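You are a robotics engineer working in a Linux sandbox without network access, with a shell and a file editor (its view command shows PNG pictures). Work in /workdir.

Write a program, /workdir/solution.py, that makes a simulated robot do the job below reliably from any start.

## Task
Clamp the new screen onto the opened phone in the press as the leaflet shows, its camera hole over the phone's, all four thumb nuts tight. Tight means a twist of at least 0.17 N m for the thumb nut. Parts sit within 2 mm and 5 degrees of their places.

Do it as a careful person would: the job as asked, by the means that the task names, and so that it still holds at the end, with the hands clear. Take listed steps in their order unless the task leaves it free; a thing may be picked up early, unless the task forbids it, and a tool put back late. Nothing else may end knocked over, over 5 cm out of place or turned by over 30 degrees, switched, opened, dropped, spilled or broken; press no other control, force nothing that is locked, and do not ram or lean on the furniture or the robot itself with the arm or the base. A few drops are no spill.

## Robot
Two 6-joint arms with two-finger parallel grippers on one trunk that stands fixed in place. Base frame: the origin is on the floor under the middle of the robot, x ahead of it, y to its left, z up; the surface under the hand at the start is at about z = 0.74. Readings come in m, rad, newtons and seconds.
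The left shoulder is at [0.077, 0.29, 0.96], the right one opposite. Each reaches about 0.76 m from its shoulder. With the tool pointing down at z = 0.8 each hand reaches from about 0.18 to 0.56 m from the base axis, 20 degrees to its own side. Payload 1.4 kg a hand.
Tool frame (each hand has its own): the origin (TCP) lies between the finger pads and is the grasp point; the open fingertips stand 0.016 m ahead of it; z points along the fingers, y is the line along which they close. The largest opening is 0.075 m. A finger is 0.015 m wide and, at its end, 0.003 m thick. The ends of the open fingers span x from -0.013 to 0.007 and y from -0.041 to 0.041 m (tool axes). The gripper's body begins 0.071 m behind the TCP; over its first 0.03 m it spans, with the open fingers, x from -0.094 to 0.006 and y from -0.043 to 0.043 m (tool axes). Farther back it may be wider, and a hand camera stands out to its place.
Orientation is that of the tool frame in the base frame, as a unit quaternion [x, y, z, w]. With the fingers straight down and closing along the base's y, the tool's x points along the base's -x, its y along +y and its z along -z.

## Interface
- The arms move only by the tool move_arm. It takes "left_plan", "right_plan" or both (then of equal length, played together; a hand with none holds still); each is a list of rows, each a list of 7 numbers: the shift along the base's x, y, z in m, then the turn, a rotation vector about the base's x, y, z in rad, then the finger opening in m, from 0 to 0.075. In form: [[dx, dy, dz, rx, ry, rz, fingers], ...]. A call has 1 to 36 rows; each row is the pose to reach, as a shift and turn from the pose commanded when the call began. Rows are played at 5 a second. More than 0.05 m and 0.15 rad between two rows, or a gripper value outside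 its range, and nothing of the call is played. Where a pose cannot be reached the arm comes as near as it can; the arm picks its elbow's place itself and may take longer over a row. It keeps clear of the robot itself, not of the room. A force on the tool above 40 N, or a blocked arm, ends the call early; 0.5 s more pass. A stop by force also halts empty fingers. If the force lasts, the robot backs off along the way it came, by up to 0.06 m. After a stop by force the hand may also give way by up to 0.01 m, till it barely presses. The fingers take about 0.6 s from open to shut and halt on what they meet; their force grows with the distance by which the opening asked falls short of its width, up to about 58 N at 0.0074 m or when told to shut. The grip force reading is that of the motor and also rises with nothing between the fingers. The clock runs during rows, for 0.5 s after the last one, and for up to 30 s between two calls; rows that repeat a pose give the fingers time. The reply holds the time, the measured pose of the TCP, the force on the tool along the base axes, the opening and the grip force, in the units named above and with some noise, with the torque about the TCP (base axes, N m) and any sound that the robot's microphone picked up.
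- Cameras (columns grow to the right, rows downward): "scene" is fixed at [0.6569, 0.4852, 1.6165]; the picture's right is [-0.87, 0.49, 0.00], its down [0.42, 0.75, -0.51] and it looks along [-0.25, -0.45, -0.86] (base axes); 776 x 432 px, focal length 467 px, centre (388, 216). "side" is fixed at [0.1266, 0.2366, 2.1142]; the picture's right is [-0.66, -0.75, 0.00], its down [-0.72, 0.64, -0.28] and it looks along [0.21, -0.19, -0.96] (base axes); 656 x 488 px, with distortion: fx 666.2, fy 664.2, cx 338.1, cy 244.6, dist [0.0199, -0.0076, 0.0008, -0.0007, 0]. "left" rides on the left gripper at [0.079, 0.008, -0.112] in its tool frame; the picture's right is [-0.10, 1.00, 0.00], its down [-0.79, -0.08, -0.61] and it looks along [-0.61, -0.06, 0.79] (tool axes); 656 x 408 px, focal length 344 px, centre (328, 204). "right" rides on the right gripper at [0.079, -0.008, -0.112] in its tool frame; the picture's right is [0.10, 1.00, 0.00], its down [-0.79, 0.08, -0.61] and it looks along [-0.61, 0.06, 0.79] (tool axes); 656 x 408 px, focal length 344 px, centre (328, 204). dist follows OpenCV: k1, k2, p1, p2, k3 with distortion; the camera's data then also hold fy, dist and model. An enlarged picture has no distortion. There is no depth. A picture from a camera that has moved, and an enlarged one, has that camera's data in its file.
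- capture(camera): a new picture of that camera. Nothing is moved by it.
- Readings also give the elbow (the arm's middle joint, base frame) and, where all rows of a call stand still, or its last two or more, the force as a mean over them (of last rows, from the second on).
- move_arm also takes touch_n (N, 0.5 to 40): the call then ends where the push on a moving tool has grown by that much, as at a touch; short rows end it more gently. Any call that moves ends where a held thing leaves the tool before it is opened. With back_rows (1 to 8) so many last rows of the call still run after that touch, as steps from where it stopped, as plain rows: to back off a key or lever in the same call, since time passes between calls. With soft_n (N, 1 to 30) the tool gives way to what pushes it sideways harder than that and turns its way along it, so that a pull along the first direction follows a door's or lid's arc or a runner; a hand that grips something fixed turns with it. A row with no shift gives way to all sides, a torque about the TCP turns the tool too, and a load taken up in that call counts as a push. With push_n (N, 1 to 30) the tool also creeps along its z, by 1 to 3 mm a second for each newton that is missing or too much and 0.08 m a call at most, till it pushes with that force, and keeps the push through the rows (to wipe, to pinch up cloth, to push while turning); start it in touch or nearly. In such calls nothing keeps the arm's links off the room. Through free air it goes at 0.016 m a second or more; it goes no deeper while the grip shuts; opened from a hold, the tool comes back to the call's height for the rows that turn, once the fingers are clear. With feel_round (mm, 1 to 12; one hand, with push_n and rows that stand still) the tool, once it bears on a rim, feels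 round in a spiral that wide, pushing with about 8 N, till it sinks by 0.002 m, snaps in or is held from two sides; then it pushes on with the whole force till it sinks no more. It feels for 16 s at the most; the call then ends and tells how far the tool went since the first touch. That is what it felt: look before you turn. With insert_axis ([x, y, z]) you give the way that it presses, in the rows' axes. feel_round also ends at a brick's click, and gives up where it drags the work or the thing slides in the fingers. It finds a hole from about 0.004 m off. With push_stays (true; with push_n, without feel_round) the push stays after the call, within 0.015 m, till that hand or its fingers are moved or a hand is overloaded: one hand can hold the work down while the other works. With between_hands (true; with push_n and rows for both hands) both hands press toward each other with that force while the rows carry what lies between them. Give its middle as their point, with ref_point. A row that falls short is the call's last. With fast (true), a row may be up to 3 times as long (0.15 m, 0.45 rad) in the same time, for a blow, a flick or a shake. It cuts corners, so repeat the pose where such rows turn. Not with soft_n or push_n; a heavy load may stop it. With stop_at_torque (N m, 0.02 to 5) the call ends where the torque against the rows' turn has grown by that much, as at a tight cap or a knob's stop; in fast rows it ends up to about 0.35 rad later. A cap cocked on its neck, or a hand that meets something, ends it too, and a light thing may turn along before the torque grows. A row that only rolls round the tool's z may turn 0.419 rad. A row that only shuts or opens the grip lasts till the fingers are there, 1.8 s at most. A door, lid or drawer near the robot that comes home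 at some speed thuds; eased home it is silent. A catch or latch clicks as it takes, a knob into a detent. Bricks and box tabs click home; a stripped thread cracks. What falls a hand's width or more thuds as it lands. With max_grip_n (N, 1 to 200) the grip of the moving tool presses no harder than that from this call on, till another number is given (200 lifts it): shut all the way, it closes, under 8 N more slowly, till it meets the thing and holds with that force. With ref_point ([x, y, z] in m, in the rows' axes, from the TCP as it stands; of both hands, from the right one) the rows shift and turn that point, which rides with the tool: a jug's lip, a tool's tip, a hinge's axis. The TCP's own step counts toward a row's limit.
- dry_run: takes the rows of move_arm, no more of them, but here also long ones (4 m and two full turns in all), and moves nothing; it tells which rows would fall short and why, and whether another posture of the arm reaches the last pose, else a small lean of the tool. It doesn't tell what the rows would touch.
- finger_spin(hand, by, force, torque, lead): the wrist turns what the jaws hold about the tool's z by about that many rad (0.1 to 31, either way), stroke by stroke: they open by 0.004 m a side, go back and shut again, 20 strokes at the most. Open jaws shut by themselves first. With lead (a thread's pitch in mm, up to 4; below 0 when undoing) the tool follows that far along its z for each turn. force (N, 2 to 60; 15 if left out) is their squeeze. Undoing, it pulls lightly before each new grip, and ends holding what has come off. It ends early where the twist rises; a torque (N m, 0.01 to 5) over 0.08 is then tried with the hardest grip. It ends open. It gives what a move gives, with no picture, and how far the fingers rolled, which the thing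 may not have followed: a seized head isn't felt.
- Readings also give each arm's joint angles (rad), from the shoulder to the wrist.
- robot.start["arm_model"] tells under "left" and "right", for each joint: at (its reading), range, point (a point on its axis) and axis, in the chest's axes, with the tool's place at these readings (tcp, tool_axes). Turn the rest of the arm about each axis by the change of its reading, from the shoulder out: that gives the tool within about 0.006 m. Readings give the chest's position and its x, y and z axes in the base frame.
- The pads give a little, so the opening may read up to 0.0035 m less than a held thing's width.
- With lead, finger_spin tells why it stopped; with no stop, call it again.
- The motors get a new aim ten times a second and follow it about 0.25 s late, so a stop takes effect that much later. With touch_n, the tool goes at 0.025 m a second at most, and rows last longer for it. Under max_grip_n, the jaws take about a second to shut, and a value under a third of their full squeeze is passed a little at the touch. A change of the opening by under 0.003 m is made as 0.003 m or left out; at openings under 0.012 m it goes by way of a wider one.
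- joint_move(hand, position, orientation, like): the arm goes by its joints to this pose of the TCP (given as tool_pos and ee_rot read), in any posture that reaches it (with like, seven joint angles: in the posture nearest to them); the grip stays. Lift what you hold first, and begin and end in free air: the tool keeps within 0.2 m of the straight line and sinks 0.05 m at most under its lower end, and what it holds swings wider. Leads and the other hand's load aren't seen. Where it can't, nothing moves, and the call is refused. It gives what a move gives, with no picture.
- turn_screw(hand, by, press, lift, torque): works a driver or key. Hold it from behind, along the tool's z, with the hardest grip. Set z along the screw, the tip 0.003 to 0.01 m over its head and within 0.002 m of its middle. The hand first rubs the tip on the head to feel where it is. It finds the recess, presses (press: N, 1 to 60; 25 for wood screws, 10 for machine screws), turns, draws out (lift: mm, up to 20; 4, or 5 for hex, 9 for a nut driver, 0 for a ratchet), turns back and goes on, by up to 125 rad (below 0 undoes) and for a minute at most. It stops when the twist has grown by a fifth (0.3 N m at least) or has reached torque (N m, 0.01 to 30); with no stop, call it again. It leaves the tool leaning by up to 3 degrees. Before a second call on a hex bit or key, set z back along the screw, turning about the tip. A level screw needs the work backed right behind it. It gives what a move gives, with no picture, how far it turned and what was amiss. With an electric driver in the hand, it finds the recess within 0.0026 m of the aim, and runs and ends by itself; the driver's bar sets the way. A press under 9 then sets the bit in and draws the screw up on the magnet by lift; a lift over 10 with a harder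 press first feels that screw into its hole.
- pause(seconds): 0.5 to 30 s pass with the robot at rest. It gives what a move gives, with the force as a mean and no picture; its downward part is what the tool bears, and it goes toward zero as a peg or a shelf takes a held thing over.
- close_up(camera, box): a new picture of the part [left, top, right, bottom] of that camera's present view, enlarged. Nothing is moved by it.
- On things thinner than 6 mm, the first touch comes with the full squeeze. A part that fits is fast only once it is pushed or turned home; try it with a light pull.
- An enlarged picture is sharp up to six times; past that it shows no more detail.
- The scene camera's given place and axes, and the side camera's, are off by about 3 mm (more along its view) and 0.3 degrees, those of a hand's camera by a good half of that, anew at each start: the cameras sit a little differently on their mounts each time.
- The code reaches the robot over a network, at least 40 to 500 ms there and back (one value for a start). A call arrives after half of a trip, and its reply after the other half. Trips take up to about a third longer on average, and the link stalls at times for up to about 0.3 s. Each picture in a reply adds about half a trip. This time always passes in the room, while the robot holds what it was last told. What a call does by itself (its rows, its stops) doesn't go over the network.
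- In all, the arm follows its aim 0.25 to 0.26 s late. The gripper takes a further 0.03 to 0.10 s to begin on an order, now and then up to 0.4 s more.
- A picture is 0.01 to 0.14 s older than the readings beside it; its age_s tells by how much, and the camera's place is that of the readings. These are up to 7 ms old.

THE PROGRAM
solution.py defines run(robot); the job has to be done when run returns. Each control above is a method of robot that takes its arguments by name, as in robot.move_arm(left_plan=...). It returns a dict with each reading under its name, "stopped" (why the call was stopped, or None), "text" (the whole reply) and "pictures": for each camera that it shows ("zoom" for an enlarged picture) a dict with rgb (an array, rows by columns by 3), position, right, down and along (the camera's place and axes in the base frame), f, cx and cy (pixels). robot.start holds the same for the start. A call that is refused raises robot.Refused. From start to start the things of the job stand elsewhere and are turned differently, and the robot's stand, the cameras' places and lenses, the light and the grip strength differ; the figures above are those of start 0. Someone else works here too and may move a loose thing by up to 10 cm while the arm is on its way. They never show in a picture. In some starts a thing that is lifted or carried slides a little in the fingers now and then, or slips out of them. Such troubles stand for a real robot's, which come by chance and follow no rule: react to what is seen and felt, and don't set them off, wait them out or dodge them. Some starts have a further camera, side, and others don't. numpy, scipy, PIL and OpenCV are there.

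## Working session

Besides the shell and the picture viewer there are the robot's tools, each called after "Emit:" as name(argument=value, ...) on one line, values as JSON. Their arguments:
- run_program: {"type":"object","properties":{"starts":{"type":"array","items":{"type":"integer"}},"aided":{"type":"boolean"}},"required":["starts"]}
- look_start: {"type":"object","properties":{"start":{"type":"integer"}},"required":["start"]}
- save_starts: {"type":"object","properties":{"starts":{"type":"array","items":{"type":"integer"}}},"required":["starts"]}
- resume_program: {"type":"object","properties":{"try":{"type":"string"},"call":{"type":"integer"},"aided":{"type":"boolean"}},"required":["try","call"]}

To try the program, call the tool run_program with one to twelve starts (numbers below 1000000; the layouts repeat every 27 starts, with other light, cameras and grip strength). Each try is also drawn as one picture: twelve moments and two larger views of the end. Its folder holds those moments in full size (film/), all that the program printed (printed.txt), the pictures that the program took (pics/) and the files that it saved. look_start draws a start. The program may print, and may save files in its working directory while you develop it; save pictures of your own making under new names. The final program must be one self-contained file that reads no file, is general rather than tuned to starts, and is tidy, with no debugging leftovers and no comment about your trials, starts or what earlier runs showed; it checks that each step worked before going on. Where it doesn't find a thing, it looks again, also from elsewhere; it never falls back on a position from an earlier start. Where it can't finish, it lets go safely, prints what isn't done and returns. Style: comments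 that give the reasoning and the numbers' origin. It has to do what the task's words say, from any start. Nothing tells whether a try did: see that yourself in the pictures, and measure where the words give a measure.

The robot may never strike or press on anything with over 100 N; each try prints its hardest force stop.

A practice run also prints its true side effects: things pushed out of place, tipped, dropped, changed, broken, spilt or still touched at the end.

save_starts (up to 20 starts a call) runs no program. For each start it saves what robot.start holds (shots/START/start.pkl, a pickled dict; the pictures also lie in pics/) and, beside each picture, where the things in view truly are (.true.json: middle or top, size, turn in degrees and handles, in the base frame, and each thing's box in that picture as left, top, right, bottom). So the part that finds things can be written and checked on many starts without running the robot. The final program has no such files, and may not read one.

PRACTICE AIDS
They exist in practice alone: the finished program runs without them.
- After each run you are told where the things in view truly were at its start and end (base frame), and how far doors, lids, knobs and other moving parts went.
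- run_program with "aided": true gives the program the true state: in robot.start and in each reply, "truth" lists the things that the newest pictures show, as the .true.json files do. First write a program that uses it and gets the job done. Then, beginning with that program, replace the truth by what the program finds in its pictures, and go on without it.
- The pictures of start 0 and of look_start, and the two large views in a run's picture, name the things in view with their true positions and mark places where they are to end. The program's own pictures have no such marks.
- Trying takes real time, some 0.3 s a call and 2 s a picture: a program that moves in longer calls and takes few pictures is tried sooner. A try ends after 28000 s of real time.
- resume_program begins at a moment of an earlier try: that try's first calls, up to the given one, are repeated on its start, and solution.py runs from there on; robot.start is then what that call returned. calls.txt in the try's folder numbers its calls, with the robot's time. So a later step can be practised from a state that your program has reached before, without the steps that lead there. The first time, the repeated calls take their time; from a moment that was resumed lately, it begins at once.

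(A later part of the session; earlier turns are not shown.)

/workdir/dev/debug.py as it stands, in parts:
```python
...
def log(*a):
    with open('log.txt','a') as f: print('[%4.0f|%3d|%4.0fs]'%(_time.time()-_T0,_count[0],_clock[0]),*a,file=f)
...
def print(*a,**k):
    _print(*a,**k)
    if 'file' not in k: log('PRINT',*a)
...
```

```bash
cd /workdir; for d in runs/0{39,40,41,42,43,44,45,46,47,48,49,51,53}_*; do [ -f $d/log.txt ] && echo -n "$(basename $d | sed 's/_start/:/'):$(grep 'reply' $d/log.txt | grep -c 'left the tool') "; done; echo; for s in 192 202 181 196; do grep -B4 -A12 TROUBLE runs/053_start$s/log.txt | cut -c1-230 | grep -v "find scene \(parts\|phone\|bed\)"; echo; done
```

```text
039:0:1 039:10:0 039:12:0 039:14:2 039:15:0 039:18:0 039:4:0 039:5:0 039:6:0 039:8:0 040:18:0 041:28:1 041:29:0 041:30:0 041:34:0 041:35:1 041:36:0 041:38:1 041:40:0 041:43:0 041:45:2 042:31:0 042:32:1 042:33:0 042:37:0 042:39:2 043:54:0 043:55:0 043:56:0 043:58:0 044:54:0 048:108:0 048:116:0 048:123:0 048:126:0 048:55:0 048:61:0 048:65:0 048:68:0 048:71:0 048:82:0 048:83:0 048:91:0 049:108:1 049:126:0 049:37:0 049:55:0 049:57:1 049:60:0 049:65:0 049:71:1 049:73:0 049:92:0 051:140:0 051:141:0 051:145:0 051:150:0 051:152:0 051:154:0 051:163:0 051:170:0 051:174:0 051:176:0 053:179:0 053:181:0 053:189:0 053:191:0 053:192:0 053:193:0 053:196:0 053:198:0 053:200:0 053:202:0 053:205:0 053:207:0 
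[ 793|400| 492s] plan nut r lean 20 along   0 hd   15 c 0.0 o36 -> (0.55 -0.10   30) c 0.2 o36
[ 799|404| 498s] look r  all 0.97/0.67 surp (-0.7 -0.1 -0.1)(-0.2 -0.1 0.0) err (-6.6 6.8 -2.4)(1.9 2.2 -2.9) bed:0.95 parts:0.95 plate:0.92 nut:0.71 nut:0.87 *nut:0.89 nut:0.89 scree:0.92  2.2s
[ 803|407| 501s] look r  all 0.62/0.46 surp (0.5 -0.4 -0.1)(0.0 0.0 -0.0) err (-5.7 6.1 -3.0)(1.9 2.4 -3.0) bed:0.87 parts:0.95 *nut:0.00 nut:0.88  2.7s
[ 806|409| 502s] look r W all 0.84/0.57 surp (-0.1 -0.2 0.1)(-0.0 -0.1 0.1) err (-5.8 5.8 -2.9)(1.9 2.3 -2.9) bed:0.96 parts:0.96 plate:0.71 nut:0.79 *nut:0.00 nut:0.92 scree:0.93  2.9s
[ 806|409| 502s] TROUBLE
[ 806|409| 502s] PRINT Trouble in setting on nut 3: the right camera does not show the nut where it was.
[ 849|428| 511s] find scene nut 0.95/1.67s 0.95/1.63s (457.4 -298.5 4.0)y0.1 t0.0 (427.1 -183.7 4.0)y0.1 t0.0
[ 849|428| 511s] stock nut (457.4 -298.5 4.0)y0.1 t0.0 nut (427.1 -183.7 4.0)y0.1 t0.0
[ 849|428| 511s] ERRORS bed ? | !!pad -4,8,-0 | !!pho -4,8,-0 | !!pla -3,9,-0 | !!nut -4,8,0 | !!nut -4,8,0 | !!scr -4,8,-0 | !!par -5,8,0 | !!pho -2,451,18 | !!nut -4,8,-0 | !!nut -4,8,-0 missing []
[ 849|428| 511s] STEP setting on nut 3
[ 850|428| 511s] plan nut r lean 20 along   0 hd    0 c 0.0 o36 -> (0.55 -0.10   30) c 0.2 o36
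[ 857|431| 527s] look r  all 0.95/0.62 surp (-0.2 -0.1 -0.1)(-0.1 0.0 -0.2) err (-5.9 8.4 -2.6)(2.4 1.9 -3.1) plate:0.91 nut:0.71 nut:0.87 scree:0.93 bed:0.88 parts:0.96 *nut:0.90 nut:0.89  2.4s
[ 861|434| 530s] look r  all 0.94/0.71 surp (0.1 -0.1 0.0)(-0.0 0.1 0.1) err (-5.4 7.9 -3.1)(2.4 2.1 -3.0) parts:0.90 *nut:0.92  2.4s
[ 865|437| 533s] look r  all 0.97/0.73 surp (-0.0 0.0 0.3)(-0.0 0.1 0.0) err (-5.3 7.9 -3.0)(2.4 2.2 -3.0) parts:0.87 *nut:0.96  2.3s

[ 882|444| 576s] plan nut l lean 28 along   0 hd  -45 c 0.0 o36 -> (0.57 0.10  -15) c 0.2 o36
[ 896|449| 590s] look l  all 0.97/0.65 surp (-0.8 -0.5 -1.7)(-0.0 0.4 0.2) err (-2.6 14.9 -2.3)(-1.1 0.6 -0.7) bed:0.94 parts:0.93 scree:0.94 phone:0.09 plate:0.93 nut:0.86 nut:0.82 *nut:0.89  2.7s
[ 901|452| 593s] look l  all 0.29/0.14 surp (-0.0 0.0 -0.0)(0.0 -0.0 0.0) err (-1.9 15.7 -3.1)(-0.9 0.7 -0.8) parts:0.91 *nut:0.00  2.6s
[ 904|454| 594s] look l W all 0.74/0.50 surp (-0.4 0.7 0.5)(-0.1 -0.2 0.2) err (-2.3 16.4 -2.6)(-1.0 0.5 -0.7) bed:0.91 parts:0.93 scree:0.71 phone:0.07 nut:0.82 nut:0.56 *nut:0.00  3.0s
[ 904|454| 594s] TROUBLE
[ 904|454| 594s] PRINT Trouble in setting on nut 4: the left camera does not show the nut where it was.
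[ 927|463| 605s] find scene nut 0.94/1.66s (395.2 -4.3 0.1)y0.3 t0.0
[ 927|463| 605s] stock nut (395.2 -4.3 0.1)y0.3 t0.0
[ 927|463| 605s] ERRORS bed ? | !!pad 1,12,0 | !!scr 0,12,0 | !!pho 0,12,0 | !!pla 1,12,0 | !!nut -0,12,-0 | !!nut 0,12,0 | !!nut 0,12,0 | parts tray ? | phone tray ? | !!nut 0,12,-0 missing []
[ 927|463| 605s] STEP setting on nut 4
[ 928|463| 605s] plan nut l lean 28 along   0 hd  -45 c 0.0 o36 -> (0.57 0.10  -15) c 0.2 o36
[ 935|466| 617s] look l  all 0.95/0.60 surp (0.1 -0.2 -0.6)(0.2 0.2 0.1) err (-2.6 14.5 -1.4)(-1.1 0.4 -0.6) scree:0.94 phone:0.03 plate:0.93 nut:0.80 nut:0.80 nut:0.75 bed:0.93 parts:0.90 *nut:0.89  2.1s
[ 939|469| 620s] look l  all 0.98/0.68 surp (0.4 0.3 0.3)(-0.0 -0.1 0.1) err (-1.9 16.0 -2.2)(-1.0 0.5 -0.6) bed:0.88 parts:0.89 *nut:0.96  2.2s
[ 943|473| 624s] look l  all 0.98/0.65 surp (-0.5 0.2 0.6)(-0.0 0.0 -0.0) err (-2.4 16.2 -1.7)(-1.0 0.5 -0.7) bed:0.87 parts:0.89 *nut:0.96  2.0s

[ 726|336| 480s] plan nut r lean 20 along   0 hd   15 c 0.0 o36 -> (0.47 -0.01   30) c 0.1 o36
[ 739|341| 494s] look r  all 0.97/0.70 surp (-1.5 -2.1 0.2)(-0.3 0.3 -0.2) err (-2.1 -9.9 -2.8)(-1.4 1.5 -1.6) bed:0.95 parts:0.95 plate:0.91 nut:0.57 *nut:0.90 nut:0.89 nut:0.90 scree:0.93  2.5s
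[ 743|344| 498s] look r  all 0.61/0.46 surp (0.6 0.0 -0.2)(0.0 0.1 -0.0) err (-1.5 -9.3 -3.9)(-1.2 1.7 -1.7) bed:0.88 parts:0.95 *nut:0.00 nut:0.87  2.6s
[ 746|346| 500s] look r W all 0.84/0.62 surp (0.0 0.1 0.2)(-0.2 -0.2 0.0) err (-1.5 -9.3 -3.7)(-1.4 1.5 -1.6) bed:0.95 parts:0.95 plate:0.86 *nut:0.00 nut:0.91 nut:0.89 scree:0.93  3.2s
[ 746|346| 500s] TROUBLE
[ 746|346| 500s] PRINT Trouble in setting on nut 2: the right camera does not show the nut where it was.
[ 773|357| 510s] find scene nut 0.87/1.55s 0.91/1.61s 0.87/1.52s (440.5 -86.5 4.0)y0.2 t0.0 (416.9 -241.0 4.1)y-0.2 t0.0 (489.4 -202.9 4.0)y-0.0 t0.0
[ 773|357| 510s] stock nut (440.5 -86.5 4.0)y0.2 t0.0 nut (416.9 -241.0 4.1)y-0.2 t0.0 nut (489.4 -202.9 4.0)y-0.0 t0.0
[ 773|357| 510s] ERRORS bed ? | pad -1,-4,-0 | pho -1,-4,-0 | pla 0,-4,-0 | nut -1,-4,0 | scr -1,-4,-0 | !!par 46,-443,-10 | pho -0,-3,-0 | nut -0,-4,0 | nut -1,-4,-0 | nut -1,-4,-0 missing []
[ 773|357| 510s] STEP setting on nut 2
[ 775|357| 510s] plan nut r lean 20 along   0 hd   30 c 0.0 o36 -> (0.47 -0.01   30) c 0.1 o36
[ 784|360| 525s] look r  all 0.96/0.65 surp (-1.2 0.1 0.5)(-0.2 0.4 -0.3) err (-2.0 -10.1 -2.9)(-1.8 1.6 -1.8) scree:0.95 bed:0.96 parts:0.93 *nut:0.90 nut:0.89  3.2s
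[ 789|363| 528s] look r  all 0.96/0.67 surp (0.3 -0.7 -0.4)(0.3 0.1 0.2) err (-1.5 -10.6 -4.1)(-1.5 1.8 -1.6) pad:0.75 bed:0.97 parts:0.94 *nut:0.90  2.9s
[ 795|367| 533s] look r  all 0.96/0.67 surp (0.4 -0.3 -0.4)(0.0 -0.1 0.1) err (-1.0 -10.8 -4.5)(-1.4 1.7 -1.5) pad:0.69 bed:0.97 parts:0.94 *nut:0.92  3.3s

[ 444|205| 236s] plan screen r lean 24 along   0 hd   40 c 0.0 o72 -> (0.51 -0.02    0) c 0.2 o72
[ 456|209| 250s] look r  all 0.97/0.82 surp (2.7 -6.1 -1.6)(-0.9 -0.8 0.0) err (3.3 -20.3 -9.4)(-3.7 1.3 0.5) bed:0.96 parts:0.78 phone:0.91 *scree:0.98 phone:0.90  2.6s
[ 460|212| 254s] look r  all 0.15/0.11 surp (-0.0 -0.0 0.0)(-0.0 0.0 0.0) err (3.3 -20.3 -10.2)(-3.6 1.5 0.4) bed:0.91 phone:0.88 *scree:0.00  2.6s
[ 464|214| 256s] look r W all 0.47/0.36 surp (-0.8 0.1 -0.0)(-0.4 0.2 -0.4) err (2.4 -20.2 -10.2)(-4.0 1.7 0.1) bed:0.91 phone:0.83 *scree:0.00 phone:0.92  4.5s
[ 464|214| 256s] TROUBLE
[ 464|214| 256s] PRINT Trouble in laying in the screen: the right camera does not show the screen where it was.
[ 488|227| 266s] find scene screen 0.99/1.79p (0.35/0.59p) (291.4 3.8 -1.3)y40.6 t0.3
[ 491|228| 266s] find scene plate 0.98/1.66f (517.7 -181.5 4.0)y177.0 t0.4
[ 496|232| 266s] find scene nut 0.96/1.69s 0.95/1.70s 0.95/1.67s 0.95/1.65s (416.1 -133.7 4.1)y-0.5 t0.0 (413.1 -186.0 4.0)y-0.4 t0.0 (410.2 -238.2 3.9)y-0.1 t0.0 (407.3 -290.6 3.8)y0.0 t0.0
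[ 496|232| 266s] stock screen (291.4 3.8 -1.3)y40.6 t0.3 plate (517.7 -181.5 4.0)y177.0 t0.4 nut (416.1 -133.7 4.1)y-0.5 t0.0 nut (413.1 -186.0 4.0)y-0.4 t0.0 nut (410.2 -238.2 3.9)y-0.1 t0.0 nut (407.3 -290.6 3.8)y0.0 t0.0
[ 496|232| 266s] ERRORS bed ? | pad -2,-6,0 | pho -2,-6,0 | par -3,-6,-0 | !!pho 21,416,8 | !!scr -3,-7,-0 | pla -2,-6,-0 | nut -2,-6,-0 | nut -3,-6,-0 | nut -3,-6,-0 | !!nut -3,-8,-0 missing []
[ 496|232| 266s] STEP laying in the screen
[ 498|232| 266s] plan screen r lean 20 along  12 hd   41 c 0.0 o72 -> (0.51 -0.02    0) c 0.4 o72
[ 505|235| 282s] look r  all 0.97/0.81 surp (0.2 -0.7 -0.7)(-0.1 0.1 -0.1) err (2.3 -19.5 -8.6)(-3.5 1.6 0.4) phone:0.78 bed:0.95 parts:0.86 phone:0.85 *scree:0.98 nut:0.88  2.6s
```

```bash
cd /workdir; cat > dev/t65.py <<'E'
import re,glob,sys,numpy as np
for f in sorted(sum([glob.glob('/workdir/runs/%s_*/log.txt'%a) for a in sys.argv[1:]],[])):
    out=[];kind=None;first=False
    for l in open(f):
        m=re.search(r'\] plan (\w+)',l)
        if m: kind=m[1]
        if 'closed' in l: first=True
        if 'reply' in l and 'left the tool' in l: out.append('SLIP:'+kind)
        if 'PRINT Trouble' in l and 'where it was' in l: out.append('MOVED:'+str(kind))
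        m=re.search(r'LOAD [\d.]+/[\d.]+ \(([^)]*)\)\(([^)]*)\)',l)
        if m:
            a,b=[np.array(m[k].split(),float) for k in (1,2)]
            if not first and (np.linalg.norm(a)>2.5 or np.linalg.norm(b)>3): out.append('%s@%s %.1fmm %.1f°'%(kind,l.split('|')[1],np.linalg.norm(a),np.linalg.norm(b)))
            first=False
    print(f.split('/')[3],out)
E
python3 dev/t65.py 039 041 042 049 051 053 | cut -c1-220
```

```text
039_start0 ['nut@343 0.9mm 7.3°', 'SLIP:nut']
039_start10 ['plate@266 7.0mm 0.8°', 'plate@271 6.1mm 0.2°', 'MOVED:plate']
039_start12 ['MOVED:plate']
039_start14 ['SLIP:phone', 'MOVED:plate', 'MOVED:nut', 'SLIP:nut']
039_start15 ['pad@ 59 3.4mm 0.1°', 'phone@161 3.7mm 0.5°', 'MOVED:plate']
039_start18 ['MOVED:plate', 'MOVED:nut', 'nut@627 0.2mm 3.0°', 'MOVED:nut', 'nut@826 1.4mm 8.4°', 'nut@869 0.5mm 3.3°', 'nut@880 0.9mm 5.1°']
039_start4 []
039_start5 ['MOVED:plate']
039_start6 []
039_start8 ['MOVED:plate', 'MOVED:plate', 'MOVED:plate', 'MOVED:plate', 'MOVED:plate', 'MOVED:plate', 'MOVED:plate']
041_start28 ['SLIP:pad', 'MOVED:pad', 'MOVED:pad', 'MOVED:pad', 'MOVED:pad', 'MOVED:pad', 'MOVED:pad']
041_start29 []
041_start30 ['MOVED:nut']
041_start34 []
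041_start35 ['pad@ 53 2.8mm 0.1°', 'pad@ 77 3.6mm 0.2°', 'plate@273 4.8mm 3.4°', 'SLIP:nut']
041_start36 []
041_start38 ['pad@ 55 3.9mm 4.5°', 'screen@167 6.5mm 3.2°', 'SLIP:screen']
041_start40 ['MOVED:pad']
041_start43 []
041_start45 ['SLIP:nut', 'SLIP:nut']
042_start31 ['MOVED:nut', 'MOVED:nut', 'MOVED:nut']
042_start32 ['SLIP:nut']
042_start33 []
042_start37 ['plate@273 7.0mm 1.3°', 'plate@278 7.0mm 1.2°', 'plate@312 7.3mm 1.1°', 'plate@317 7.3mm 1.1°', 'plate@338 8.0mm 1.4°', 'plate@345 7.7mm 1.1°', 'plate@471 3.2mm 2.3°', 'plate@492 6.8mm 1.2°', 'plate@497 6.8m
042_start39 ['SLIP:plate', 'SLIP:nut', 'nut@653 4.5mm 0.5°']
049_start108 ['phone@230 23.9mm 2.5°', 'SLIP:phone']
049_start126 ['MOVED:nut']
049_start37 ['MOVED:screen']
049_start55 []
049_start57 ['SLIP:nut']
049_start60 []
049_start65 []
049_start71 ['SLIP:screen', 'plate@291 5.8mm 4.0°']
049_start73 []
049_start92 ['MOVED:nut']
051_start140 ['screen@233 2.6mm 0.4°', 'plate@266 3.6mm 3.1°']
051_start141 ['nut@303 3.6mm 3.2°']
051_start145 []
051_start150 []
051_start152 ['pad@ 67 3.8mm 0.2°']
051_start154 []
051_start163 []
051_start170 ['MOVED:screen']
051_start174 ['pad@ 65 5.5mm 0.3°', 'phone@157 3.1mm 3.8°', 'nut@414 0.4mm 3.9°']
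051_start176 []
053_start179 ['screen@246 3.5mm 0.5°']
053_start181 ['MOVED:nut']
053_start189 ['pad@ 70 2.8mm 0.1°']
053_start191 []
053_start192 ['MOVED:nut']
053_start193 []
053_start196 ['MOVED:screen']
053_start198 []
053_start200 []
053_start202 ['MOVED:nut']
053_start205 []
053_start207 []
```

```bash
cd /workdir; cat > dev/t66.py <<'E'
import re,glob,sys,numpy as np
for f in sorted(sum([glob.glob('/workdir/runs/%s_*/log.txt'%a) for a in sys.argv[1:]],[])):
    out=[];on=False
    for l in open(f):
        if 'STEP' in l:
            on='tighten' in l
            if on: out.append('| n'+l.strip()[-1])
        m=re.search(r'stroke (-?\d+) (True|False) .*\) ([\d.]+) \[([^\]]*)\] \[([^\]]*)\] T (-?[\d.]+)',l)
        if m and on: out.append('%s%s:%.0f'%(m[1],'s' if m[2]=='False' else 'w',float(m[5].split()[2]))); g=m[3]
    print(f.split('/')[3][9:],g,' '.join(out))
E
python3 dev/t66.py 049 051 | cut -c1-260; grep -A22 "STEP tightening nut 1" runs/051_start140/log.txt | head -30 | cut -c1-200
```

```text
108 58.3 | n1 72w:5 71w:22 22s:3 3s:-7 | n2 71w:24 28w:19 22s:-1 4s:-2 | n3 72w:4 51s:1 13s:-5 | n4 72w:8 71w:20 2s:-8 1s:1 | n1 3s:-10 16s:-3 | n2 7s:-2 6s:-3 | n3 14s:-4 3s:-7
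126 56.9 | n1 73w:3 71w:17 32s:-2 13s:0 | n2 71w:17 58s:-1 6s:-4 | n3 72w:1 47s:-5 8s:-7 | n4 72w:2 71w:25 7s:-3 | n1 13s:0 13s:-3 | n2 19s:-5 17s:2 | n3 10s:-1 11s:-3
37 52.9 | n1 72w:6 72w:2 72w:5 63s:2 6s:-3 | n2 71w:13 58s:-3 4s:-8 | n3 72w:8 70w:18 17s:-9 3s:-7 | n4 71w:3 70w:24 16s:-13 | n1 6s:-4 8s:-2 | n2 17s:2 2s:-6 | n3 20s:-4 2s:-5
55 51.6 | n1 72w:1 71w:6 14s:-4 6s:-5 | n2 71w:12 51s:-2 5s:-7 | n3 72w:0 71w:20 13s:-5 2s:-5 | n4 72w:6 69s:-6 14s:-6 | n1 8s:-7 8s:-6 | n2 11s:-2 9s:-9 | n3 16s:-1 2s:-4
57 60.1 | n1 72w:3 71w:3 49s:18 29w:18 66s:20 29w:23 | n2 72w:4 72w:7 72w:8 45s:-3 2s:-8 | n3 72w:-1 72w:4 72w:6 69s:-4 9s:-4 | n4 72w:0 59s:-2 3s:-5 | n1 9s:-2 3s:-7 | n2 6s:-5 2s:-3 | n3 7s:-9 7s:-4
60 56.4 | n1 72w:2 71w:8 10s:-3 9s:-6 | n2 71w:9 44s:2 4s:-1 | n3 72w:7 52s:-5 11s:3 | n4 72w:-1 68s:-3 7s:-3 | n1 7s:-11 7s:-7 | n2 18s:-7 3s:-2 | n3 6s:-2 5s:-4
65 59.0 | n1 72w:5 70s:-5 29w:7 3s:-15 14s:-8 | n2 53s:-3 4s:-2 | n3 71w:23 15s:-6 | n4 72w:5 71w:12 11s:-5 3s:-4 | n1 2s:-12 1s:-13 | n2 39s:-6 3s:-8 | n3 20s:-1 7s:-1
71 55.1 | n1 72w:2 71w:12 71w:20 1s:-6 1s:-7 | n2 71w:12 70w:35 21s:-5 | n3 72w:0 72w:6 37s:-2 9s:-4 | n4 72w:3 72w:9 16s:0 10s:-5 | n1 1s:-1 1s:-2 | n2 7s:-2 4s:-7 | n3 26s:5 3s:-5
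73 58.2 | n1 72w:5 71w:7 28s:-3 7s:-3 | n2 71w:14 70w:26 8s:1 | n3 72w:4 71w:3 18s:1 10s:-3 | n4 71w:3 70w:23 3s:0 | n1 4s:-10 4s:-2 | n2 30s:-8 2s:-4 | n3 16s:-6 3s:-7
92 58.8 | n1 72w:-2 71w:17 8s:-5 11s:-4 | n2 71w:16 41s:-7 5s:-5 | n3 72w:8 59s:-7 15s:-6 | n4 72w:5 71w:12 7s:-3 7s:-5 | n1 11s:-1 11s:-1 | n2 16s:-3 3s:-6 | n3 2s:-5 3s:-7
140 58.0 | n1 71w:1 71w:10 7s:-3 8s:2 | n2 71w:2 44s:-1 5s:-4 | n3 72w:1 41s:-9 2s:-5 | n4 71w:2 70s:-4 9s:-4 | n1 1s:-11 1s:-6 | n2 14s:-5 4s:-7 | n3 1s:-2 2s:-5
141 56.4 | n1 72w:-1 72w:21 10s:-4 11s:-8 | n2 71w:21 58s:-3 2s:-3 | n3 72w:-1 57s:-5 14s:-13 | n4 72w:2 71w:16 10s:-4 7s:-6 | n1 10s:-7 11s:-5 | n2 5s:-4 5s:-4 | n3 3s:-6 2s:-6
145 53.4 | n1 72w:7 71w:10 19s:-10 8s:-3 | n2 70w:13 44s:4 16s:-4 | n3 72w:6 57s:-2 13s:-6 | n4 72w:8 70w:28 4s:-7 | n1 8s:-4 29w:5 2s:-7 1s:-6 | n2 3s:-5 29w:8 1s:-6 1s:-8 | n3 13s:-3 12s:-6
150 58.0 | n1 72w:2 72w:7 32s:2 5s:-6 | n2 71w:12 68s:-4 9s:-4 | n3 71w:4 47s:-2 17s:-2 | n4 71w:8 72w:5 53s:6 3s:-6 | n1 3s:-8 3s:-4 | n2 71w:4 2s:-7 2s:-4 | n3 12s:-2 4s:-6 | n4 0s:-1 1s:2 | n1 3s:-3 2s:-1
152 54.9 | n1 72w:0 72w:8 28s:-7 3s:-7 | n2 72w:5 56s:-6 2s:-6 | n3 71w:-1 38s:-5 6s:-3 | n4 72w:-1 71w:14 4s:-9 4s:-7 | n1 1s:0 1s:-5 | n2 4s:-5 4s:-8 | n3 5s:-4 4s:-8
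154 57.7 | n1 72w:4 71w:23 14s:-5 | n2 71w:6 50s:-4 6s:-5 | n3 72w:0 71w:11 5s:-7 1s:-8 | n4 71w:6 66s:-2 3s:-7 | n1 1s:-4 1s:0 | n2 9s:3 4s:-7 | n3 3s:-2 1s:-9
163 52.2 | n1 72w:7 72w:1 71w:21 68s:23 1s:-1 | n2 71w:14 64s:-9 6s:-2 | n3 72w:2 72w:4 29s:0 14s:-2 | n4 72w:5 71w:16 16s:-3 19s:-7 | n1 1s:-3 2s:-3 | n2 21s:-5 3s:-6 | n3 22s:-3 6s:-5
170 55.0 | n1 72w:5 71w:19 20s:-3 4s:-3 | n2 71w:11 64s:-5 4s:-4 | n3 72w:7 61s:-3 3s:-9 | n4 71w:4 67s:-6 9s:-8 | n1 4s:-3 4s:-6 | n2 26s:0 1s:-1 | n3 6s:-5 30w:3 5s:-11 4s:-9
174 55.0 | n1 72w:0 72w:6 19s:-3 4s:-5 | n2 71w:11 58s:-5 8s:-7 | n3 72w:4 51s:-4 3s:-3 | n4 72w:3 64s:-1 3s:-3 | n1 6s:-5 7s:-2 | n2 19s:-2 18s:-2 | n3 11s:0 12s:-8
176 59.3 | n1 72w:4 72w:7 51s:-6 4s:-10 | n2 70w:31 28w:29 | n3 72w:6 69s:-6 8s:3 | n4 72w:1 71w:10 8s:-5 4s:-8 | n1 1s:-12 2s:-19 | n2 32s:-2 4s:-4 | n3 20s:-7 9s:-2
[1949|749|1290s] STEP tightening nut 1
[1950|749|1290s] strokes left lean 36 (16.0 -56.0)
[1957|753|1296s] look l  all 0.78/0.55 surp (-0.4 -0.4 0.6)(-0.0 0.1 -0.1) err (1.7 -1.9 1.2)(0.1 -0.9 0.1) bed:0.72 parts:0.30 scree:0.72 plate:0.92 *nut:0.89 nut:0.83  2.4s
[1957|753|1296s]   gauge (-0.1 -0.1 0.3) (46.3) T 30.0 0.786
[1961|756|1300s] look l  all 0.83/0.56 surp (0.2 0.3 -0.2)(-0.1 -0.0 0.0) err (1.6 -1.8 1.2)(-0.1 -1.2 0.3) bed:0.82 phone:0.90 scree:0.78 plate:0.98 *nut:0.94 nut:0.77  2.2s
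[1961|756|1300s]   gauge (0.0 -0.0 0.1) (46.3) T 30.0 0.786
[1965|759|1304s] look l  all 0.92/0.59 surp (-0.4 0.2 -0.3)(0.0 0.2 0.1) err (1.9 -2.4 0.4)(-0.1 -1.5 0.2) bed:0.63 phone:0.93 scree:0.97 plate:0.98 *nut:0.90  2.1s
[1965|759|1304s]   gauge (0.1 -0.2 -0.0) (46.3) T 30.0 0.786
[1969|762|1308s] look l  all 0.89/0.57 surp (1.0 -0.6 0.3)(-0.0 0.0 -0.0) err (2.9 -2.8 0.8)(-0.1 -1.4 0.2) bed:0.53 phone:0.93 scree:0.95 plate:0.98 *nut:0.89  2.3s
[1969|762|1308s]   gauge (-0.2 0.0 0.0) (46.3) T 30.0 0.786
[1985|764|1315s]   stroke 71 True (-0.3 -0.2 -2.8)(0.2 0.3 0.1) end (-0.3 0.4 -2.5)(-0.1 0.0 -0.0) (22.3) 58.0 [-1.9  0.2 -1.6] [ 2. 17.  1.] T -41.0 0.786
[1993|767|1318s] look l  all 0.88/0.56 surp (-0.3 1.1 -0.4)(0.0 -0.1 -0.1) err (2.6 -1.7 0.4)(-0.1 -1.5 0.1) bed:0.51 phone:0.92 scree:0.94 plate:0.98 *nut:0.89 nut:0.88  2.7s
[1993|767|1318s]   gauge (-0.1 -0.1 -0.0) (46.1) T -41.0 0.786
[2015|772|1329s]   stroke 71 True (0.1 0.5 0.2)(-0.1 -0.3 0.0) end (-0.3 1.1 -1.2)(-0.0 0.2 0.0) (22.8) 58.1 [-2.9  0.3 -0.3] [ 5.  6. 10.] T -111.0 0.786
[2021|775|1333s] look l  all 0.89/0.57 surp (-0.1 0.0 0.1)(0.0 0.0 -0.2) err (2.5 -1.7 0.5)(-0.1 -1.5 -0.1) bed:0.50 phone:0.93 scree:0.96 plate:0.98 *nut:0.90  2.6s
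[2021|775|1333s]   gauge (0.0 -0.3 -0.1) (46.0) T -111.0 0.786
[2027|777|1336s]    reply: stopped in row 3 (left hand): the torque grew by the amount asked; the commanded pose is now the measured one ['stopped in row 3 (left hand): the torque grew by the amount a
[2027|777|1336s]   stroke 7 False (-0.0 0.0 0.5)(-0.1 0.1 -0.1) end (-0.7 0.3 -0.2)(-0.2 0.0 0.0) (22.4) 58.4 [-0.1  0.9 -2.6] [16.  1. -3.] T -119.0 0.786
[2032|780|1339s] look l  all 0.89/0.57 surp (-0.0 -0.4 0.1)(0.1 0.0 0.1) err (2.5 -2.1 0.6)(0.0 -1.5 0.1) bed:0.53 phone:0.93 scree:0.97 plate:0.98 *nut:0.88  2.6s
[2032|780|1339s]   gauge (-0.0 0.2 -0.1) (46.0) T -119.0 0.786
[2041|783|1344s]    reply: stopped in row 4 (left hand): the torque grew by the amount asked; the commanded pose is now the measured one ['stopped in row 4 (left hand): the torque grew by the amount a
[2041|783|1344s]   stroke 8 False (-0.5 0.4 0.7)(-0.2 -0.0 0.1) end (-0.7 0.2 1.1)(-0.2 -0.3 -0.0) (22.1) 58.3 [-0.5  0.8 -0.9] [20.  4.  2.] T -126.0 0.786
[2047|786|1348s] look l  all 0.85/0.54 surp (0.3 0.1 -0.2)(-0.1 0.1 -0.3) err (2.5 -2.0 0.6)(-0.1 -1.3 -0.1) bed:0.58 phone:0.92 scree:0.98 phone:0.09 plate:0.98 *nut:0.88  2.2s
--
[2328|879|1518s] STEP tightening nut 1
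[2329|879|1518s] strokes left lean 32 (16.0 -56.0)
[2337|882|1524s] look l  all 0.75/0.55 surp (-0.8 -0.7 0.2)(0.1 -0.1 0.1) err (1.7 -1.9 0.7)(0.2 -0.9 0.2) bed:0.80 parts:0.12 phone:0.65 scree:0.75 plate:0.93 *nut:0.92 nut:0.87  3.3s
[2337|882|1524s]   gauge (-0.0 -0.0 0.2) (46.0) T -117.0 0.786
[2341|885|1528s] look l  all 0.81/0.57 surp (0.6 0.0 0.7)(-0.2 0.0 -0.2) err (2.0 -2.1 1.6)(-0.1 -1.2 0.2) bed:0.80 phone:0.90 scree:0.78 plate:0.98 *nut:0.87 nut:0.76  2.8s
[2341|885|1528s]   gauge (0.0 -0.1 0.1) (46.0) T -117.0 0.786
```

```bash
cd /workdir; cat > dev/t66.py <<'E'
import re,glob,sys,numpy as np
for f in sorted(sum([glob.glob('/workdir/runs/%s_*/log.txt'%a) for a in sys.argv[1:]],[])):
    out=[];on=False;prev=None;last=None
    for l in open(f):
        if 'STEP' in l:
            on='tighten' in l
            if on: out.append('| n'+l.strip()[-1]); last=None
        m=re.search(r'gauge .* T (-?[\d.]+)',l)
        if m and on:
            y=float(m[1])
            if last is not None: out.append('(%.0f)'%((prev-y+90)%360-90)); last=None
            prev=y
        m=re.search(r'stroke (-?\d+) (True|False) .*\) ([\d.]+) \[([^\]]*)\] \[([^\]]*)\] T (-?[\d.]+)',l)
        if m and on: out.append(' %s%s:%.0f'%(m[1],'s' if m[2]=='False' else 'w',float(m[5].split()[2]))); g=m[3]; last=1
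    print(f.split('/')[3][9:],g,''.join(out))
E
python3 dev/t66.py 049 051 | grep -E "^(57|65|145|150|170|176|163|108) " | cut -c1-420
```

```text
108 58.3 | n1 72w:5(70) 71w:22(70) 22s:3(24) 3s:-7(-1)| n2 71w:24(71) 28w:19(25) 22s:-1(21) 4s:-2(6)| n3 72w:4(70) 51s:1(52) 13s:-5(2)| n4 72w:8(71) 71w:20(63) 2s:-8(5) 1s:1(3)| n1 3s:-10(0) 16s:-3(0)| n2 7s:-2(7) 6s:-3(2)| n3 14s:-4(0) 3s:-7(-1)
57 60.1 | n1 72w:3(72) 71w:3(60) 49s:18(16) 29w:18(4) 66s:20(19) 29w:23(7)| n2 72w:4(72) 72w:7(72) 72w:8(71) 45s:-3(45) 2s:-8(3)| n3 72w:-1(71) 72w:4(72) 72w:6(72) 69s:-4(58) 9s:-4(1)| n4 72w:0(71) 59s:-2(59) 3s:-5(3)| n1 9s:-2(9) 3s:-7(2)| n2 6s:-5(7) 2s:-3(2)| n3 7s:-9(0) 7s:-4(0)
65 59.0 | n1 72w:5(73) 70s:-5(71) 29w:7(34) 3s:-15(-1) 14s:-8(1)| n2 53s:-3(54) 4s:-2(6)| n3 71w:23(72) 15s:-6(12)| n4 72w:5(73) 71w:12(67) 11s:-5(10) 3s:-4(5)| n1 2s:-12(0) 1s:-13(0)| n2 39s:-6(40) 3s:-8(1)| n3 20s:-1(21) 7s:-1(1)
145 53.4 | n1 72w:7(73) 71w:10(69) 19s:-10(19) 8s:-3(2)| n2 70w:13(70) 44s:4(45) 16s:-4(4)| n3 72w:6(70) 57s:-2(57) 13s:-6(2)| n4 72w:8(72) 70w:28(69) 4s:-7(5)| n1 8s:-4(0) 29w:5(21) 2s:-7(0) 1s:-6(0)| n2 3s:-5(4) 29w:8(29) 1s:-6(0) 1s:-8(0)| n3 13s:-3(10) 12s:-6(-1)
150 58.0 | n1 72w:2(72) 72w:7(71) 32s:2(33) 5s:-6(5)| n2 71w:12(72) 68s:-4(64) 9s:-4(1)| n3 71w:4(72) 47s:-2(49) 17s:-2(2)| n4 71w:8(72) 72w:5(71) 53s:6(55) 3s:-6(4)| n1 3s:-8(0) 3s:-4(0)| n2 71w:4(69) 2s:-7(0) 2s:-4(0)| n3 12s:-2(11) 4s:-6(5)| n4 0s:-1(3) 1s:2(1)| n1 3s:-3(0) 2s:-1(0)
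163 52.2 | n1 72w:7(72) 72w:1(72) 71w:21(48) 68s:23(43) 1s:-1(0)| n2 71w:14(71) 64s:-9(60) 6s:-2(3)| n3 72w:2(72) 72w:4(70) 29s:0(27) 14s:-2(2)| n4 72w:5(72) 71w:16(71) 16s:-3(8) 19s:-7(3)| n1 1s:-3(0) 2s:-3(0)| n2 21s:-5(15) 3s:-6(5)| n3 22s:-3(7) 6s:-5(6)
170 55.0 | n1 72w:5(72) 71w:19(64) 20s:-3(17) 4s:-3(5)| n2 71w:11(70) 64s:-5(53) 4s:-4(1)| n3 72w:7(73) 61s:-3(54) 3s:-9(1)| n4 71w:4(72) 67s:-6(66) 9s:-8(1)| n1 4s:-3(0) 4s:-6(0)| n2 26s:0(20) 1s:-1(2)| n3 6s:-5(3) 30w:3(29) 5s:-11(0) 4s:-9(0)
176 59.3 | n1 72w:4(72) 72w:7(58) 51s:-6(56) 4s:-10(0)| n2 70w:31(69) 28w:29(19)| n3 72w:6(73) 69s:-6(63) 8s:3(0)| n4 72w:1(70) 71w:10(70) 8s:-5(9) 4s:-8(3)| n1 1s:-12(0) 2s:-19(0)| n2 32s:-2(31) 4s:-4(3)| n3 20s:-7(12) 9s:-2(8)
```

```bash
cd /workdir; ls runs | head -12; ls runs/001*/ runs/002*/ 2>/dev/null | head -40; ls pics | head; grep -l -i leaflet dev/*.py | head
```

```text
002_start0
004_start0
005_start0
006_start0
007_start0
008_start0
009_start0
010_start0
011_start0
012_start0
013_start0
014_start10
runs/002_start0/:
calls.txt
film
film.png
pics
printed.txt
solution.py
dev/clean.py
```

```bash
cd /workdir; ls runs/002_start0/pics | grep png; ls -la pics; cat runs/002_start0/solution.py | head -40
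```

```text
000_left.png
000_right.png
000_scene.png
000_side.png
001_zoom.png
002_zoom.png
003_zoom.png
004_zoom.png
005_zoom.png
006_zoom.png
007_zoom.png
008_zoom.png
009_zoom.png
010_zoom.png
011_zoom.png
total 8
drwxr-xr-x 2 agent agent 4096 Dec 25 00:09 .
drwxr-xr-x 9 agent agent 4096 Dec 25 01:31 ..
import numpy as np, cv2, pickle
def run(robot):
    s = robot.start
    print({k:(v if k not in ('pictures',) else list(v)) for k,v in s.items()})
    print([m for m in dir(robot) if not m.startswith('_')])
    for cam, box in [('scene',[110,190,340,432]),('scene',[120,195,280,320]),('scene',[140,300,330,432]),('side',[20,40,290,280]),('side',[20,120,150,230]),('side',[130,40,260,150]),('side',[80,170,200,275]),('side',[170,110,290,210]),('scene',[300,210,420,310]),('scene',[330,280,450,400]),('scene',[255,125,385,245])]:
        r = robot.close_up(camera=cam, box=box)
        print(r['text'])
        print({k:(v.shape if k=='rgb' else v) for k,v in r['pictures']['zoom'].items()})
```

```bash
cd /workdir; python3 - <<'E'
import cv2,numpy as np
a=[cv2.rotate(cv2.imread('runs/002_start0/pics/%03d_zoom.png'%k),cv2.ROTATE_90_COUNTERCLOCKWISE) for k in (1,2,3)]
print([x.shape for x in a]); cv2.imwrite('dev/m.png',np.hstack(a))
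E
```

```text
[(776, 432, 3), (776, 432, 3), (776, 432, 3)]
```

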